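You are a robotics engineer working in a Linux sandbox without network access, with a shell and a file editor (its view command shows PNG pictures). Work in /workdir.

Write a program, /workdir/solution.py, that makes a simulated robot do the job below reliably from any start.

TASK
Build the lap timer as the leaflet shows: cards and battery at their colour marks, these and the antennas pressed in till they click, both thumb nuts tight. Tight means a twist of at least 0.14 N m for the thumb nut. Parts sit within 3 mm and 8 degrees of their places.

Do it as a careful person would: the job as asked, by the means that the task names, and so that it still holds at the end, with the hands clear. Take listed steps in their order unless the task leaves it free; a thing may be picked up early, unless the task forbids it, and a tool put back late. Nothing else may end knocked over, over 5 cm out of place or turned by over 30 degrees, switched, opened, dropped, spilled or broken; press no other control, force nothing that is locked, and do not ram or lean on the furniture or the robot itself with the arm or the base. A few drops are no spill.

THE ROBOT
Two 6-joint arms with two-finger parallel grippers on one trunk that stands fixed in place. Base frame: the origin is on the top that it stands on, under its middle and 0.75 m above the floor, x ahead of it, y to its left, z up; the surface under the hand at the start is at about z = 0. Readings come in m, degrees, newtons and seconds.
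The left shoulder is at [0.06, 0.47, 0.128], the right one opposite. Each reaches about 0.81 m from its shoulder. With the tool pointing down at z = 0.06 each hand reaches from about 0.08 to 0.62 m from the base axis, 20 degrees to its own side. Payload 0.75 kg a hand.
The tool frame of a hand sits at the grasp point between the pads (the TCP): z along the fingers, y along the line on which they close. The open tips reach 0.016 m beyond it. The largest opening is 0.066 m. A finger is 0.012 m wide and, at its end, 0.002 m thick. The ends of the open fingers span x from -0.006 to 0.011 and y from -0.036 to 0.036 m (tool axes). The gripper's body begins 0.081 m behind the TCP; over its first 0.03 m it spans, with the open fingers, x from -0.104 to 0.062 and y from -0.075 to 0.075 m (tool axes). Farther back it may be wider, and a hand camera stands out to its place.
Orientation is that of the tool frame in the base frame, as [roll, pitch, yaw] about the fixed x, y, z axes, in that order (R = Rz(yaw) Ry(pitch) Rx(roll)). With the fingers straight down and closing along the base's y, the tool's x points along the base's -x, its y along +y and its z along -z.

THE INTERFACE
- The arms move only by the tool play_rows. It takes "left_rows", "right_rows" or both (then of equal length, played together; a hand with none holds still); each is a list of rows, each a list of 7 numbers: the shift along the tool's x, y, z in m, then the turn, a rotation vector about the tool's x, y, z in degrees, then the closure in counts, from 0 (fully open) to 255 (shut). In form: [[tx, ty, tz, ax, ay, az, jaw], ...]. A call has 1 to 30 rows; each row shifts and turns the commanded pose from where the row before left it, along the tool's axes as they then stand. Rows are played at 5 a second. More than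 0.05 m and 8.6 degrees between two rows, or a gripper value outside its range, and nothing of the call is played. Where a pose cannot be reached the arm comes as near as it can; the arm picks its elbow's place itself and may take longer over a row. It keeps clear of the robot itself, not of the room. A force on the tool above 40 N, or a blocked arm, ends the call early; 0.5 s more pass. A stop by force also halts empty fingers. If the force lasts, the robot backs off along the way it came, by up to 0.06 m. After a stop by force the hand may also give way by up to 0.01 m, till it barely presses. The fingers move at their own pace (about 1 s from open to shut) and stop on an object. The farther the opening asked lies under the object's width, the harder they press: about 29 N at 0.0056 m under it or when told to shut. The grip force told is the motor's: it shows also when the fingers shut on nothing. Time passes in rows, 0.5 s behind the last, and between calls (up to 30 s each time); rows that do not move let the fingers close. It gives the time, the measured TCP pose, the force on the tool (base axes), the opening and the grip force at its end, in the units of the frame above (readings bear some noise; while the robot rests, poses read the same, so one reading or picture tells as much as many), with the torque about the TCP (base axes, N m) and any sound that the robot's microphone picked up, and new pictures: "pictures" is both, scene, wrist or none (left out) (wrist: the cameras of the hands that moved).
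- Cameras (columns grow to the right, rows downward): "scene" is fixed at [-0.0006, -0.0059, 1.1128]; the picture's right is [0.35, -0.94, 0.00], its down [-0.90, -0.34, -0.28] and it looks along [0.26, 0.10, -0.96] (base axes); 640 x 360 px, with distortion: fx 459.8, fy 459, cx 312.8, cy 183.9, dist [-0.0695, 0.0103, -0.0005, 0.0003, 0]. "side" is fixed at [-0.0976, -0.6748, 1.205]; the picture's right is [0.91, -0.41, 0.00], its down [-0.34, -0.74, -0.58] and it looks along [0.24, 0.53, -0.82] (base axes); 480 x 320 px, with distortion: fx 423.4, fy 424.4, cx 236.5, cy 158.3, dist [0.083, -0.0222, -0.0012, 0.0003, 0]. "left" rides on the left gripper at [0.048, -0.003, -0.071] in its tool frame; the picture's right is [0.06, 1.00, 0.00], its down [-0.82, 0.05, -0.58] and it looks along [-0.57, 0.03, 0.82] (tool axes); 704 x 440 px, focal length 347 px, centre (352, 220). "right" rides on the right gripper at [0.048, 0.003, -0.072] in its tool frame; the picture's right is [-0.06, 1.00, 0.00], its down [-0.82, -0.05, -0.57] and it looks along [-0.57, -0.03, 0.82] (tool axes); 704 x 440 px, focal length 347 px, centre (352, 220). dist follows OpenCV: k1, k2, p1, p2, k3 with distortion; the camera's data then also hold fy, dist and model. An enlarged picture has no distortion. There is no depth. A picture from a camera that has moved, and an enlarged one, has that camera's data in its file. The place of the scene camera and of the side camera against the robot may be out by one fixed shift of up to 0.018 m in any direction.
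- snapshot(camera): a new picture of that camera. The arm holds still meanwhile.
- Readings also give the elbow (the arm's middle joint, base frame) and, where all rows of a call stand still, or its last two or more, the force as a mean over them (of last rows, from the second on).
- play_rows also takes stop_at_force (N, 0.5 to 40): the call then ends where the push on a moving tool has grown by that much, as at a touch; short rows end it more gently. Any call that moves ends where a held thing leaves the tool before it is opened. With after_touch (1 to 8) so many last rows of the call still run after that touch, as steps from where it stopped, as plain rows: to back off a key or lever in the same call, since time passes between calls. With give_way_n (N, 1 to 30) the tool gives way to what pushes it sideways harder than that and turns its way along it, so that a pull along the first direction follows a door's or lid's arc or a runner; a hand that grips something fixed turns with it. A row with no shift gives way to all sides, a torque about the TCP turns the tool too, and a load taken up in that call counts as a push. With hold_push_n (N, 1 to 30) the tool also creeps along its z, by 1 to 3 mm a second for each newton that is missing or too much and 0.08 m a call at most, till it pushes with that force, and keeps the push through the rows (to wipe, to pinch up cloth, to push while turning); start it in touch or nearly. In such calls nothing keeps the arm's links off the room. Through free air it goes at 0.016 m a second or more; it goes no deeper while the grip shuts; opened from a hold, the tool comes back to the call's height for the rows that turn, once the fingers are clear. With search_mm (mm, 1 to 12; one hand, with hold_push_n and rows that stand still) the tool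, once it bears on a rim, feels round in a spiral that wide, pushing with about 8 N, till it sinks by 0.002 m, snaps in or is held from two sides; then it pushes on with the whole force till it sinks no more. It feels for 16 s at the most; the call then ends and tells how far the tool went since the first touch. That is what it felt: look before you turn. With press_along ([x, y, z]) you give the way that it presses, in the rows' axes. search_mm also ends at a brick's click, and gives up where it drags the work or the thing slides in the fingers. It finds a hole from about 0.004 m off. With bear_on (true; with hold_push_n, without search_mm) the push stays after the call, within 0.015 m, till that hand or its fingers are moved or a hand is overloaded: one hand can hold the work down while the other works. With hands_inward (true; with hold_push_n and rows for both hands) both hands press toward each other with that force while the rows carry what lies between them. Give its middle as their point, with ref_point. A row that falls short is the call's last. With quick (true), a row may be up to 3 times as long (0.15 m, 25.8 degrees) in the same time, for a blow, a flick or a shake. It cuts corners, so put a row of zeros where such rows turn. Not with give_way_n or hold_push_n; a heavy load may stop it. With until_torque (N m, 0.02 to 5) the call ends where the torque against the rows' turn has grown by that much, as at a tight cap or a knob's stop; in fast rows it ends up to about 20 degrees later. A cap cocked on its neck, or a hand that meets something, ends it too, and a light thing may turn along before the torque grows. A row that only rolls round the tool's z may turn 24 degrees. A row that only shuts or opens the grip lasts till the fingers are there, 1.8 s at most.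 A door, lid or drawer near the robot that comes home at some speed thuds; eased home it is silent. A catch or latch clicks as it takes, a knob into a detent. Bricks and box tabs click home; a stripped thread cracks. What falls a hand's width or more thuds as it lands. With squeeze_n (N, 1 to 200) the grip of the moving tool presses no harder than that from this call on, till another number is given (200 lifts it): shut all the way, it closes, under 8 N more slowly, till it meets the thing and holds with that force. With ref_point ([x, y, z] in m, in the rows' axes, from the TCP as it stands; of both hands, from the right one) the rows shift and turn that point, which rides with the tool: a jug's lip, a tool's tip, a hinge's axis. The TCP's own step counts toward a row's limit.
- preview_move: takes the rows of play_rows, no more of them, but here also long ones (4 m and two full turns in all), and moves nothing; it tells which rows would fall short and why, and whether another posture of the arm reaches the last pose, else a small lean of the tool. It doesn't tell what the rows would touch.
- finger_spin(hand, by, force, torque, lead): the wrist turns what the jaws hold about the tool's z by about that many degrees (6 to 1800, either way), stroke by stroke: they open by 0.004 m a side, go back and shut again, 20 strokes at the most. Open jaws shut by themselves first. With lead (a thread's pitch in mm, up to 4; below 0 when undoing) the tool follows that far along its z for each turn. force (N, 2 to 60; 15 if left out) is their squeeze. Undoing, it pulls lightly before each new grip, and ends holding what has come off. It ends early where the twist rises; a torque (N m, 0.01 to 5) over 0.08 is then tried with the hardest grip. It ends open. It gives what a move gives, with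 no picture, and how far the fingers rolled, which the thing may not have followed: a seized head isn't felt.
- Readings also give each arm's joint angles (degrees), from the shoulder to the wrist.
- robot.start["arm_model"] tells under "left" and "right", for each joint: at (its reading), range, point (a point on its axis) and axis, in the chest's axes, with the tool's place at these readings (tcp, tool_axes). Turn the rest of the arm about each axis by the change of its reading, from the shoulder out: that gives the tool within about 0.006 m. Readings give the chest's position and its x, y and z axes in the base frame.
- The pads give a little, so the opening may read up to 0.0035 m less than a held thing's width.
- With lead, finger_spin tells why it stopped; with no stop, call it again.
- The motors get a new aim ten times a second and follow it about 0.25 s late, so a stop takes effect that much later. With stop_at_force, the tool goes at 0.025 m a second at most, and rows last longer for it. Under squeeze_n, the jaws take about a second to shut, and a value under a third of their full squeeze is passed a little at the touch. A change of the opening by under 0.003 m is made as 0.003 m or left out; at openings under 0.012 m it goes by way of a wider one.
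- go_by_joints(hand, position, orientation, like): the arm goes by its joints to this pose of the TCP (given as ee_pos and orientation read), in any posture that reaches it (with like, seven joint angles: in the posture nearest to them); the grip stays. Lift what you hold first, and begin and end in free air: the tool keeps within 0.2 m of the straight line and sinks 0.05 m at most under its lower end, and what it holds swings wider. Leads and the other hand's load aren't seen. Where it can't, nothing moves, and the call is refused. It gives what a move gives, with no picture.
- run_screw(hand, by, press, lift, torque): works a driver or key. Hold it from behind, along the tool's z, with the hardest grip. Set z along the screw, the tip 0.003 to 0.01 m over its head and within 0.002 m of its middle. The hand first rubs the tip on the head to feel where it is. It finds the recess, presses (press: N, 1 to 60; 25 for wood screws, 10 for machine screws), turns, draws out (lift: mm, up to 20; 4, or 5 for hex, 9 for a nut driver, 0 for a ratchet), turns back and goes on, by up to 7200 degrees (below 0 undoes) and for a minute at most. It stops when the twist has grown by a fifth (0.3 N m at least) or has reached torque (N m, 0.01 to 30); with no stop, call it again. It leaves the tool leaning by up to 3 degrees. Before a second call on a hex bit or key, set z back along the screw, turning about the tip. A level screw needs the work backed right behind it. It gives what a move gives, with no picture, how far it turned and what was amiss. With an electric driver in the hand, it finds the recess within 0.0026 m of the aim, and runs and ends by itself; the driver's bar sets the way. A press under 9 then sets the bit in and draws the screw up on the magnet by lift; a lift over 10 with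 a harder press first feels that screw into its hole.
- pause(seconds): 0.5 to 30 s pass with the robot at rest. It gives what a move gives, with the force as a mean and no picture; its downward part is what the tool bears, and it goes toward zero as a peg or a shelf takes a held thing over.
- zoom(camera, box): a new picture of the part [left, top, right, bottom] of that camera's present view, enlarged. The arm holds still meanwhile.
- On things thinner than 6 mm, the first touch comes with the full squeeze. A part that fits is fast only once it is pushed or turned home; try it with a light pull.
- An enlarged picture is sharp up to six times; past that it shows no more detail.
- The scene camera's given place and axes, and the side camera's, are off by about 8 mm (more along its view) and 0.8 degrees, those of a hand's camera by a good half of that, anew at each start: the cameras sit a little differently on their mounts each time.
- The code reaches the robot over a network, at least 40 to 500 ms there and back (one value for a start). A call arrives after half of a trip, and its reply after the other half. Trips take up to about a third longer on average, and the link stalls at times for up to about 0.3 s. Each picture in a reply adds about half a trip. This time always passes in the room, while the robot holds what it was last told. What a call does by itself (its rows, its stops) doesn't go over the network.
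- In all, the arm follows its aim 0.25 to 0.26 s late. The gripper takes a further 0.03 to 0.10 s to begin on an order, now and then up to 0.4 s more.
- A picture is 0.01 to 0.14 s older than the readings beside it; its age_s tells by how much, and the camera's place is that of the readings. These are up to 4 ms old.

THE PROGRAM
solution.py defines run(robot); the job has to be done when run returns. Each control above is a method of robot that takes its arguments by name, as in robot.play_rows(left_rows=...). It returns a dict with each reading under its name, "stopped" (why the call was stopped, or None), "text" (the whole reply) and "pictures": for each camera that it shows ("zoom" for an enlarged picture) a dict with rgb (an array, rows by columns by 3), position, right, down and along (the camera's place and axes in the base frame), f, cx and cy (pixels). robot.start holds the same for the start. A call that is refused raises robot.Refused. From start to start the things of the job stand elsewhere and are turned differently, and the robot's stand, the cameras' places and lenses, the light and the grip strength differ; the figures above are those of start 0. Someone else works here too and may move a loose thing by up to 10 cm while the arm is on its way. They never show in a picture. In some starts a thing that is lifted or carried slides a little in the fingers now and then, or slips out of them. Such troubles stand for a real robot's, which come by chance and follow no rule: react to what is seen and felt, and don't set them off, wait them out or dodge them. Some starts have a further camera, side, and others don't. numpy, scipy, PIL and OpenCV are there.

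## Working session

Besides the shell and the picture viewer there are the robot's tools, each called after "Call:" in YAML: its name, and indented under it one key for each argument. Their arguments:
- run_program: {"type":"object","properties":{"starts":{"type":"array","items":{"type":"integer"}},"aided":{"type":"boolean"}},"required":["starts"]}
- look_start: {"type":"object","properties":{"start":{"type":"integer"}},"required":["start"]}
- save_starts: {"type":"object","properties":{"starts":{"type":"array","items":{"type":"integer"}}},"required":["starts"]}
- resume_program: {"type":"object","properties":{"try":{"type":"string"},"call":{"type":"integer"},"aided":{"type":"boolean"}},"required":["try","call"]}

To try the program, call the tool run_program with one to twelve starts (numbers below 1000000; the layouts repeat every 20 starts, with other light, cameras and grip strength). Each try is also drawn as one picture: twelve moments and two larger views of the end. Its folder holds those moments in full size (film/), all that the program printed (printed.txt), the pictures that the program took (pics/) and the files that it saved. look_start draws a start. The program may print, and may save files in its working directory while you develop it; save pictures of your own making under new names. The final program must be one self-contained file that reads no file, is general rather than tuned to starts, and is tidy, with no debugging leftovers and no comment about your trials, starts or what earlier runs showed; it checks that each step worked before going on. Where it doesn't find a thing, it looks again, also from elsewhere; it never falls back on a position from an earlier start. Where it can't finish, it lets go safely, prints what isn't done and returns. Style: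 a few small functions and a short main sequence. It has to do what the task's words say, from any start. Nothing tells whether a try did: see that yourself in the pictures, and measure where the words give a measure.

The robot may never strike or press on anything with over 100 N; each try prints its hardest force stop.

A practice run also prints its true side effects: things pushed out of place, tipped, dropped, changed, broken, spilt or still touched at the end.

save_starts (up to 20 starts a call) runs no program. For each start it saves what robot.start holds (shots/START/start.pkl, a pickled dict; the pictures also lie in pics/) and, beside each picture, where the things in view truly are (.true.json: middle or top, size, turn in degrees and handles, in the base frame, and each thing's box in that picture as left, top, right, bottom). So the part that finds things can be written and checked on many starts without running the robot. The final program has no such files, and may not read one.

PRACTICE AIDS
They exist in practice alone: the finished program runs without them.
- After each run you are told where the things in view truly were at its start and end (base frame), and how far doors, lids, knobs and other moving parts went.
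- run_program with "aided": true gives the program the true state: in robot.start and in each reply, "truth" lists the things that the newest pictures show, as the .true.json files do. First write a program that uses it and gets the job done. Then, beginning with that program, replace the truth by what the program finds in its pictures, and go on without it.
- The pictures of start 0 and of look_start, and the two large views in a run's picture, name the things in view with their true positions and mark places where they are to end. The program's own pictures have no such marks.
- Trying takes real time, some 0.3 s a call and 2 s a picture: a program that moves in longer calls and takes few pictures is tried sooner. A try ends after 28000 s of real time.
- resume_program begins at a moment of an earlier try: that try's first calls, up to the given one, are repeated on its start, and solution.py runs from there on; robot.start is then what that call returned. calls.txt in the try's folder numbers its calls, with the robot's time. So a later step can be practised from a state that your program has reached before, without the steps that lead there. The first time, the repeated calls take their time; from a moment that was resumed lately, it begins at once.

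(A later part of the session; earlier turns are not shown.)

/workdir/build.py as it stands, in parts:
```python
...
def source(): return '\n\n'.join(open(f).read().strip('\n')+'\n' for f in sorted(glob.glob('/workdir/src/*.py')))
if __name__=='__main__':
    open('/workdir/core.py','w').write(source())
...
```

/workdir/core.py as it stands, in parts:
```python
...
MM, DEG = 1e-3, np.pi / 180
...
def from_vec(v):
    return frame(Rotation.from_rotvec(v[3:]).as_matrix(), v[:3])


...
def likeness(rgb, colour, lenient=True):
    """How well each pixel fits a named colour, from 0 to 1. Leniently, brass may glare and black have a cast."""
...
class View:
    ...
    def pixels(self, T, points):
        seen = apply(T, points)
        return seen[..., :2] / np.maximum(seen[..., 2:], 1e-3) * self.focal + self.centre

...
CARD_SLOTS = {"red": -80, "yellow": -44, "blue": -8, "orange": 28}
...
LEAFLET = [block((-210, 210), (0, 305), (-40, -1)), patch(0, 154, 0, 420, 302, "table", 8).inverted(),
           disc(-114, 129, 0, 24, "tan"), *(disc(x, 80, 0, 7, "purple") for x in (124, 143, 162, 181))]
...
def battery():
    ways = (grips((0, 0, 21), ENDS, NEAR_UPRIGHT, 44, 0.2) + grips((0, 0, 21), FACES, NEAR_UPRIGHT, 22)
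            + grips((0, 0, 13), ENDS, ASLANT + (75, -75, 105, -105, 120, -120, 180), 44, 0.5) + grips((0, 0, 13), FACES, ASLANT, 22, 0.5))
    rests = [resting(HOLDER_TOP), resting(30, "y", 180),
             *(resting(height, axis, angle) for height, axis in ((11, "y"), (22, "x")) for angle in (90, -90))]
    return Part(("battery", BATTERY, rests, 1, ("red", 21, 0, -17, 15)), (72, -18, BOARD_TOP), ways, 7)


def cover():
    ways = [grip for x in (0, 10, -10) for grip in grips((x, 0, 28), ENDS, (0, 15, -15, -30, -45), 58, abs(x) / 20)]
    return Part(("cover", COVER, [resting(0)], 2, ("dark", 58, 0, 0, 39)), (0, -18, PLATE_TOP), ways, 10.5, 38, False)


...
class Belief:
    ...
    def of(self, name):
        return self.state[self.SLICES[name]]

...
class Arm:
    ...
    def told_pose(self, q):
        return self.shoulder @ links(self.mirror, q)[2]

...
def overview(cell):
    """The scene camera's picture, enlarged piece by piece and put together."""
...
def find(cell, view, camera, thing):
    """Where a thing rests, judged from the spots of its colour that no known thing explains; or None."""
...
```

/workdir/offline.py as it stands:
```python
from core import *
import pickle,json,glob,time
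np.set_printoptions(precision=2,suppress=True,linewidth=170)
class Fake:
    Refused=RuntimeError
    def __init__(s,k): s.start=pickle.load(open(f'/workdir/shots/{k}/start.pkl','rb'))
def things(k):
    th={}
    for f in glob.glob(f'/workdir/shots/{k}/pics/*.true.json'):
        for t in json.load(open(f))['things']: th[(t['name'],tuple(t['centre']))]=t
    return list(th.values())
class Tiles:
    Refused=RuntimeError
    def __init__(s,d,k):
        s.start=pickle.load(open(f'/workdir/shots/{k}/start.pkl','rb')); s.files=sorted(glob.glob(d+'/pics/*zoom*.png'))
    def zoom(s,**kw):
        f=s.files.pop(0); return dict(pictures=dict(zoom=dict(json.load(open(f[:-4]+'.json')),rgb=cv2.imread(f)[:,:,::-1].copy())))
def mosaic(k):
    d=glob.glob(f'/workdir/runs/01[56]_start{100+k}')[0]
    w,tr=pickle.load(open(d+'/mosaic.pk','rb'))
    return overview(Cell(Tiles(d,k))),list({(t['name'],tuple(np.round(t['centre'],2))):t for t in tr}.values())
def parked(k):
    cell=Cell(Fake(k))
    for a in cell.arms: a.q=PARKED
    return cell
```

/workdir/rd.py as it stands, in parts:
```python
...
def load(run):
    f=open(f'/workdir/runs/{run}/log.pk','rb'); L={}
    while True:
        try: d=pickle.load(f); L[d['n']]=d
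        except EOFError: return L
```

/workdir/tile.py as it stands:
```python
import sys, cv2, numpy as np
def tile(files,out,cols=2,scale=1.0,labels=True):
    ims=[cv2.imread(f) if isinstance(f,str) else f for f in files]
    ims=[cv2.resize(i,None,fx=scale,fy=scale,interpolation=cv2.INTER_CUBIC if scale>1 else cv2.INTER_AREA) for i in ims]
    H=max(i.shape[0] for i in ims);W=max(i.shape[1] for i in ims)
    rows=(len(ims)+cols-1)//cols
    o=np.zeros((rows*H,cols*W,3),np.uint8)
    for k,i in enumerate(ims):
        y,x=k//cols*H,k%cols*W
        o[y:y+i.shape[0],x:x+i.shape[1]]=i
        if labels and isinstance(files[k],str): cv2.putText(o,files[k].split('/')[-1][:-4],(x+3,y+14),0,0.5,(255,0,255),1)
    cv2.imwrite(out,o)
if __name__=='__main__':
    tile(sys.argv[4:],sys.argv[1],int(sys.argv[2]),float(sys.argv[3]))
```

View /workdir/v/a.png

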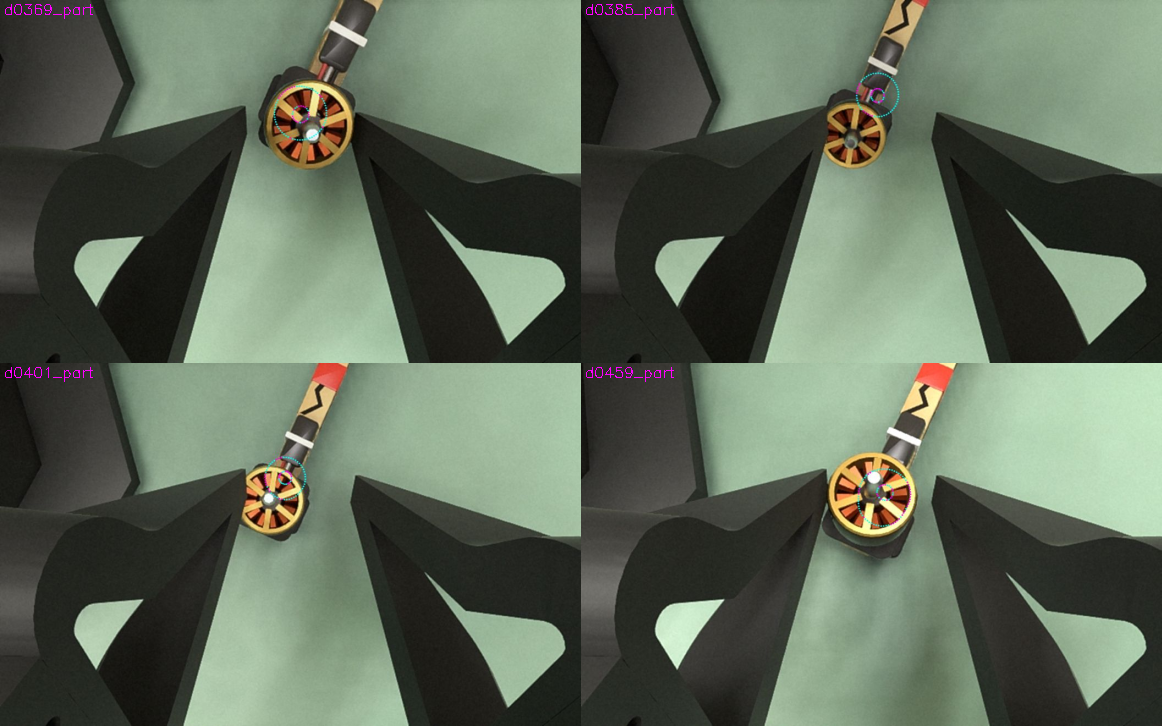

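```bash
cd /workdir && grep -E 'base -?[0-9.]+ -?[0-9.]+ -?[0-9.]+ \|' runs/031_start227/log.txt | head -4 | cut -c1-260;  grep -E 'base -?[0-9.]+ -?[0-9.]+ -?[0-9.]+ \|' runs/031_start230/log.txt | cut -c1-260; python3 tile.py v/a.png 1 0.7 runs/031_start227/d0382_over.jpg
```

```text
  13   base 250.9 -40.3 -16.1 | le_(435,-125) re(298,194) ye(298,270) bl(298,157) or(298,232) ba_(232,142) co(522,231) th(246,543) th(279,-306) an(352,-441) an(349,-345) an(351,-393) an(348,-297) missing []
  62   base 240.6 -26.4 -15.6 | le_(426,-112) re(286,209) ye(285,285) bl(286,171) or(286,247) ba_(220,157) co(510,247) th(231,559) th(270,-292) an(345,-427) an(341,-331) an(343,-379) an(339,-283) missing []
 248   base 241.4 -27.3 -15.6 | le_(427,-112) ba_(202,231) co(510,247) th(231,558) th(272,-293) an(346,-427) an(343,-331) an(344,-379) an(341,-283) missing []
 382   base 241.5 -27.2 -15.5 | le_(426,-113) th(231,558) th(271,-293) an(346,-428) an(342,-332) an(340,-284) an(344,-380) missing []
  13   base 202.2 -71.4 -160.1 | le_(378,-153) re(168,173) ye(167,249) bl(169,135) or(168,211) ba_(326,70) co(413,250) th(30,-308) th(220,-210) an(266,-390) an(281,-436) an(251,-345) an(236,-299) missing []
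  60   base 210.7 -83.5 -160.3 | le_(391,-164) re(178,160) ye(177,236) bl(177,123) or(177,199) ba_(335,58) co(423,237) th(38,-320) th(228,-222) an(274,-403) an(289,-448) an(259,-357) an(244,-312) missing []
 329   base 211.4 -83.4 -160.4 | le_(392,-164) th(39,-320) th(228,-222) an(274,-403) an(289,-448) an(259,-357) an(245,-311) missing []
 354   base 211.4 -83.3 -160.4 | le_(392,-164) th(39,-319) th(228,-222) an(274,-402) an(289,-448) an(259,-357) an(245,-311) missing []
 441   base 211.8 -84.0 -160.3 | le_(392,-164) th(229,-222) an(275,-403) an(290,-449) an(260,-357) an(245,-312) missing ['thumb nut 2']
 543   base 212.3 -83.7 -160.3 | le_(393,-164) an(275,-403) an(290,-449) an(260,-357) an(245,-312) missing ['thumb nut 2']
 754   base 213.0 -87.7 -162.3 | le_(393,-164) th(205,568) an(275,-403) an(290,-449) an(260,-357) an(246,-312) missing []
 783   base 213.0 -87.7 -162.3 | le_(393,-164) th(203,570) an(275,-403) an(290,-449) an(260,-358) an(246,-312) missing []
 833   base 213.0 -87.7 -162.3 | le_(393,-164) an(275,-403) an(290,-449) an(260,-358) an(246,-312) missing ['thumb nut 2']
 876   base 213.0 -87.7 -162.3 | le_(393,-164) an(275,-403) an(290,-449) an(260,-358) an(246,-312) missing ['thumb nut 2']
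 905   base 213.0 -87.7 -162.3 | le_(393,-164) th(213,561) an(290,-449) an(275,-403) an(260,-358) an(246,-312) missing []
 953   base 213.0 -87.7 -162.3 | le_(393,-164) an(275,-403) an(290,-449) an(260,-358) an(246,-312) missing ['thumb nut 2']
 996   base 213.0 -87.7 -162.3 | le_(393,-164) an(276,-404) an(290,-449) an(261,-358) an(246,-312) missing ['thumb nut 2']
```

View /workdir/v/a.png

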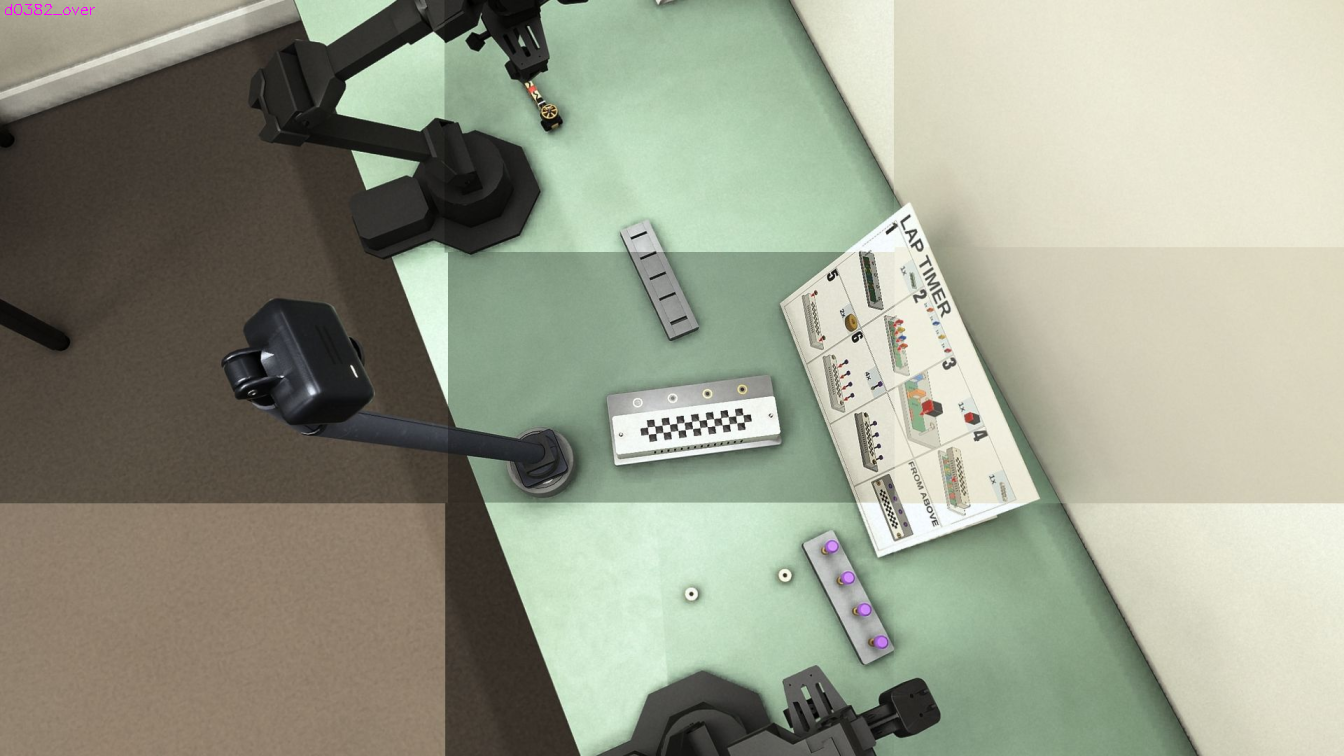

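```bash
cd /workdir && ls runs/031_start227/pics | head -20; ls runs/031_start227/pics | wc -l; cat runs/031_start227/pics/$(ls runs/031_start227/pics | grep zoom | grep json | head -1) | head -c 600; echo; cat t5.py; cat rd.py; df -h . | tail -1; ls runs | tr '\n' ' '
```

```text
000_left.json
000_left.png
000_right.json
000_right.png
000_scene.json
000_scene.png
000_side.json
000_side.png
006_zoom.json
006_zoom.png
007_zoom.json
007_zoom.png
008_zoom.json
008_zoom.png
009_zoom.json
009_zoom.png
010_zoom.json
010_zoom.png
011_zoom.json
011_zoom.png
284
{"position": [0.0671, -0.3232, 1.4319], "right": [0.9172, -0.3985, 0.0], "down": [-0.3842, -0.8845, -0.2648], "along": [0.1055, 0.2428, -0.9643], "f": 1287.3, "cx": 917.7, "cy": 538.2, "age_s": 0.109}
"""cache surveyed cells"""
from offline import *
import sys,core
for k in map(int,sys.argv[1:]):
    v,tr=mosaic(k); cell=parked(k); t0=time.time()
    core.overview=lambda c:v
    b=[t for t in tr if t['name']=='timer base'][0]
    survey(cell)
    d=[b['centre'][0]-cell.belief.of('base')[0],b['centre'][1]-cell.belief.of('base')[1]]
    cell.belief.restart('base',[*b['centre'][:2],b['yaw']*DEG],BASE_CREEP*0)
    cell.belief.learn(v,BASE,lambda:inv(v.told_pose@from_vec(cell.belief.of('scene')))@cell.belief.base())
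    survey(cell); out=[]
    for th in cell.parts:
        c=apply(th.pose,(th.low+th.high)/2); nm=th.name.split()[-1] if 'card' in th.name else th.name.rstrip(' 1234')
        out.append(min([norm(c-t['centre']) for t in tr if nm in t['name'] and 'holder' not in t['name']]+[9])/MM)
    print(k,f'{time.time()-t0:.0f}s',np.array(d)/MM,np.round(out),flush=True)
    cell.robot=None; pickle.dump(cell,open(f'v/cell{k}.pk','wb'))
import pickle
def load(run):
    f=open(f'/workdir/runs/{run}/log.pk','rb'); L={}
    while True:
        try: d=pickle.load(f); L[d['n']]=d
        except EOFError: return L
/dev/vda        252G  5.6G   76G   7% /
002_start18 003_start0 004_start0 005_start0 005_start3 006_start18 007_start0 008_start0 009_start0 010_start0 010_start20 010_start40 011_start0 011_start20 012_start0 012_start20 012_start40 012_start60 013_start0 013_start20 014_start3 015_start100 015_start101 015_start102 015_start103 015_start104 015_start105 015_start106 015_start107 015_start108 015_start109 016_start110 016_start111 016_start112 016_start113 016_start114 016_start115 016_start116 016_start117 016_start118 016_start119 017_start0 017_start3 018_start0 018_start3 019_start0 020_start0 021_start0 022_start0 023_start0 024_start0 025_start0 026_start0 027_start0 028_start201 028_start202 028_start203 028_start204 028_start205 028_start209 028_start212 028_start213 028_start214 028_start219 029_start209 030_start209 031_start224 031_start226 031_start227 031_start228 031_start229 031_start230 031_start231 031_start232 031_start233 031_start239 
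```

```bash
cd /workdir && python3 - <<'E'
import glob,re,collections,numpy as np
S=collections.defaultdict(list)
for d in sorted(glob.glob('runs/028*')+glob.glob('runs/031*')):
    cur=None;ph=None
    for l in open(d+'/log.txt'):
        w=l.split()
        if 'TAKE' in l: cur=w[4] if w[4] in('card','nut') else w[3]; ph='take'
        elif 'INSERT' in l: ph='held'
        elif 'TIGHTEN' in l: ph='tighten'
        elif 'HAND_OVER' in l: ph='hand'
        elif len(w)>3 and w[1]=='see' and cur and (w[2]=='part' or w[2]=='cover' and cur=='cover'):
            a,b=map(int,w[3].split('/')); S[cur,ph].append((round(a/b,2),d[5:8]+d[-3:],w[0]))
for k,v in S.items():
    v.sort(); print(k,len(v),np.percentile([x[0] for x in v],[5,25,50]),' '.join(f'{a}@{b[3:]}:{c}' for a,b,c in v[:22] if a<.62))
E
```

```text
('card', 'take') 164 [0.69 0.77 0.87] 0.5@232:1074 0.57@232:1069
('card', 'held') 176 [0.6075 0.82   0.88  ] 0.09@212:296 0.43@232:1065 0.53@212:159 0.53@212:180 0.53@212:217 0.57@212:197 0.57@231:153 0.59@204:263 0.6@219:96 0.61@204:258
('battery', 'take') 38 [0.6555 0.705  0.765 ] 0.14@227:234
('battery', 'hand') 45 [0.592 0.75  0.83 ] 0.53@214:252 0.56@201:475 0.59@213:216 0.6@226:233
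('battery', 'held') 22 [0.681  0.7025 0.79  ] 0.59@239:257
('cover', 'take') 62 [0.951 0.99  1.   ] 0.09@231:278 0.11@209:438
('cover', 'held') 38 [0.9055 0.98   0.99  ] 
('nut', 'take') 112 [0.361  0.8075 0.91  ] 0.0@214:352 0.23@227:422 0.24@227:476 0.33@227:385 0.34@227:369 0.35@227:438 0.37@230:757 0.37@230:908 0.39@227:459 0.39@227:493 0.41@227:401 0.42@230:786 0.44@227:454 0.49@227:364 0.49@227:417
('nut', 'held') 66 [0.745 0.82  0.86 ] 0.21@233:549
('nut', 'tighten') 358 [0.71 0.78 0.89] 
('antenna', 'take') 96 [0.76 0.85 0.89] 
('antenna', 'held') 59 [0.57  0.625 0.67 ] 0.5@214:995 0.56@214:975 0.57@214:1032 0.57@214:927 0.58@201:1070 0.59@214:955 0.59@232:1917 0.6@224:873 0.61@201:1185 0.61@214:847 0.61@228:767 0.61@239:728 0.61@239:764
('card', 'hand') 3 [0.853 0.905 0.97 ] 
```

```bash
cd /workdir && cat offline.py && cat > ov.py <<'E'
"""overviews of a run rebuilt from its pictures: views(run) -> {call: View}"""
import glob,json,re,cv2,numpy as np,core
def pic(path):
    d=json.load(open(path[:-4]+'.json')); d['rgb']=cv2.imread(path)[:,:,::-1].copy(); return d
class Fake:
    scene_size=(360,640)
    def __init__(s,files): s.files=iter(files)
    def call(s,*a,**k): return {'pictures':{'zoom':pic(next(s.files))}}
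def groups(run):
    fs=sorted(glob.glob(f'/workdir/runs/{run}/pics/*_zoom.png'),key=lambda f:int(f.split('/')[-1].split('_')[0]))
    return {int(fs[i+8].split('/')[-1].split('_')[0]):fs[i:i+9] for i in range(0,len(fs)-8,9)}
def view(files): return core.overview(Fake(files))
E
python3 -c "
import ov
print(list(ov.groups('031_start227')))"; ls runs/031_start227/*.pk | tr '\n' ' '; ls runs/031_start227/*over.jpg | tr '\n' ' '
```

```text
from core import *
import pickle,json,glob,time
np.set_printoptions(precision=2,suppress=True,linewidth=170)
class Fake:
    Refused=RuntimeError
    def __init__(s,k): s.start=pickle.load(open(f'/workdir/shots/{k}/start.pkl','rb'))
def things(k):
    th={}
    for f in glob.glob(f'/workdir/shots/{k}/pics/*.true.json'):
        for t in json.load(open(f))['things']: th[(t['name'],tuple(t['centre']))]=t
    return list(th.values())
class Tiles:
    Refused=RuntimeError
    def __init__(s,d,k):
        s.start=pickle.load(open(f'/workdir/shots/{k}/start.pkl','rb')); s.files=sorted(glob.glob(d+'/pics/*zoom*.png'))
    def zoom(s,**kw):
        f=s.files.pop(0); return dict(pictures=dict(zoom=dict(json.load(open(f[:-4]+'.json')),rgb=cv2.imread(f)[:,:,::-1].copy())))
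def mosaic(k):
    d=glob.glob(f'/workdir/runs/01[56]_start{100+k}')[0]
    w,tr=pickle.load(open(d+'/mosaic.pk','rb'))
    return overview(Cell(Tiles(d,k))),list({(t['name'],tuple(np.round(t['centre'],2))):t for t in tr}.values())
def parked(k):
    cell=Cell(Fake(k))
    for a in cell.arms: a.q=PARKED
    return cell
[14, 76, 280, 421, 438, 455, 477, 494, 516, 535]
runs/031_start227/ck_0.pk runs/031_start227/ck_1.pk runs/031_start227/ck_2.pk runs/031_start227/ck_3.pk runs/031_start227/ck_4.pk runs/031_start227/ck_5.pk runs/031_start227/ck_6.pk runs/031_start227/f0021_base.pk runs/031_start227/f0173_base.pk runs/031_start227/f0234_part.pk runs/031_start227/f0288_base.pk runs/031_start227/f0364_part.pk runs/031_start227/f0369_part.pk runs/031_start227/f0385_part.pk runs/031_start227/f0401_part.pk runs/031_start227/f0417_part.pk runs/031_start227/f0422_part.pk runs/031_start227/f0438_part.pk runs/031_start227/f0454_part.pk runs/031_start227/f0459_part.pk runs/031_start227/f0476_part.pk runs/031_start227/f0493_part.pk runs/031_start227/log.pk runs/031_start227/d0013_over.jpg runs/031_start227/d0062_over.jpg runs/031_start227/d0248_over.jpg runs/031_start227/d0311_cover.jpg runs/031_start227/d0320_cover.jpg runs/031_start227/d0337_cover.jpg runs/031_start227/d0358_cover.jpg runs/031_start227/d0382_over.jpg runs/031_start227/d0398_over.jpg runs/031_start227/d0414_over.jpg runs/031_start227/d0435_over.jpg runs/031_start227/d0451_over.jpg runs/031_start227/d0472_over.jpg runs/031_start227/d0490_over.jpg 
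```

```bash
cd /workdir && cat > t7.py <<'E'
"""nut candidates in the second overview of each run"""
import sys,pickle,glob,builtins
import ov,core
from core import *
from rd import load
np.set_printoptions(precision=2,suppress=True,linewidth=170)
def options(cell,view,camera,thing):
    got=[]
    def mx(it,**k):
        it=list(it)
        if 'default' in k: got.extend(it)
        return builtins.max(it,**k)
    core.max=lambda *a,**k: mx(a[0],**k) if len(a)==1 else builtins.max(*a,**k)
    core.find(cell,view,camera,thing); del core.max
    return got
def fresh(path):
    cell=pickle.load(open(path,'rb'))[0]
    for p,f in zip(cell.parts,[*map(card, CARD_SLOTS), battery(), cover(), *map(nut, range(2)), *map(antenna, range(4))]):
        p.__dict__.update({n:x for n,x in f.__dict__.items() if n not in('pose','placed','slack')})
    cell.leaflet.shape=LEAFLET
    return cell
if __name__=='__main__':
  for d in sorted(glob.glob('runs/028*')+glob.glob('runs/031*'))[int(sys.argv[1])::2]:
    run=d[5:]; cell=fresh(d+'/ck_0.pk'); v=ov.view(list(ov.groups(run).values())[1])
    L=load(run); tr=[t['centre'] for n in L if n<70 for t in L[n].get('truth',[]) if t['name']=='thumb nut']
    for p in cell.parts[6:]: p.pose=None
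    o=options(cell,v,v.told_pose@from_vec(cell.belief.of('scene')),cell.parts[6]); seen=[]
    for q,P in sorted(o,key=lambda o:-o[0]):
        if all(norm(P[:2,3]-s)>.015 for s,_ in seen): seen.append((P[:2,3],f"{'N' if min(norm(P[:2,3]-np.array(tr)[:,:2],axis=1))<.015 else 'x(%.0f,%.0f)'%tuple(P[:2,3]/MM)}{q:.2f}{'' if P[2,2]>.9 else '_'}"))
    print(run,*[s for _,s in seen],flush=True)
E
export OMP_NUM_THREADS=1; python3 t7.py 0 > v/a.txt & python3 t7.py 1 > v/b.txt; wait; cat v/a.txt v/b.txt | sort
```

```text
028_start201 N0.89 N0.86
028_start202 N0.86 N0.85
028_start203 N0.91 N0.90
028_start204 N0.88 N0.86
028_start205 N0.70 N0.39_ x(350,-281)0.32_ x(359,-234)0.29_ x(367,-186)0.27_
028_start209 N0.89 N0.87
028_start212 N0.89 N0.85
028_start213 N0.82 N0.81
028_start214 N0.87 N0.85
028_start219 N0.93 N0.92
031_start224 N0.92 N0.90
031_start226 N0.85 N0.85
031_start227 x(231,559)0.83 N0.78
031_start228 N0.90 N0.90
031_start229 N0.96 N0.86
031_start230 N0.94 N0.88
031_start231 N0.89 N0.88
031_start232 N0.94 N0.86
031_start233 N0.88 N0.85
031_start239 N0.88 N0.84
```

```bash
cd /workdir && cat > t8.py <<'E'
import t7,ov,sys
from t7 import *
rows=[]
for run in sys.argv[1:]:
    cell=fresh(f'runs/{run}/ck_0.pk'); v=ov.view(list(ov.groups(run).values())[1]); cam=v.told_pose@from_vec(cell.belief.of('scene'))
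    L=load(run); tr=list({tuple(np.round(t['centre'],2)):t['centre'] for n in L if n<70 for t in L[n].get('truth',[]) if t['name']=='thumb nut'}.values())[:2]+[(.228,.56,0.005)]
    row=[]
    for c in tr:
        x,y=v.pixels(inv(cam),np.array(c)).astype(int); x=max(x,30);y=max(y,30)
        a=v.image[y-30:y+30,x-30:x+30]; m=likeness(cv2.GaussianBlur(a,(0,0),.8),'brass')
        print(run,cv2.cvtColor(a[30:31,36:37],cv2.COLOR_RGB2HSV),cv2.cvtColor(a[5:6,5:6],cv2.COLOR_RGB2HSV))
        row+=[a[:,:,::-1],np.repeat(m[...,None],3,2)]
    rows.append(np.hstack(row))
cv2.imwrite('v/a.png',cv2.resize(np.vstack(rows)*255,None,fx=3,fy=3,interpolation=cv2.INTER_NEAREST))
E
python3 t8.py 028_start205 031_start227 031_start230 028_start213
```

```text
028_start205 [[[60.    0.27  1.  ]]] [[[116.25   0.13   0.95]]]
028_start205 [[[57.28  0.28  0.97]]] [[[116.     0.12   0.98]]]
028_start205 [[[113.04   0.16   0.8 ]]] [[[113.23   0.17   0.71]]]
031_start227 [[[48.49  0.16  0.72]]] [[[119.81   0.12   0.87]]]
031_start227 [[[52.48  0.09  0.76]]] [[[127.63   0.11   0.94]]]
031_start227 [[[50.77  0.31  0.4 ]]] [[[53.6   0.19  0.36]]]
031_start230 [[[54.13  0.36  1.  ]]] [[[95.12  0.19  0.71]]]
031_start230 [[[37.82  0.64  0.16]]] [[[91.56  0.17  0.8 ]]]
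031_start230 [[[37.45  0.59  0.49]]] [[[93.75  0.2   0.58]]]
028_start213 [[[44.35  0.63  0.16]]] [[[95.72  0.21  0.65]]]
028_start213 [[[39.3   0.58  0.16]]] [[[90.76  0.18  0.73]]]
028_start213 [[[97.09  0.22  0.61]]] [[[92.74  0.23  0.54]]][ WARN:0@1.867] global loadsave.cpp:1063 imwrite_ Unsupported depth image for selected encoder is fallbacked to CV_8U.
```

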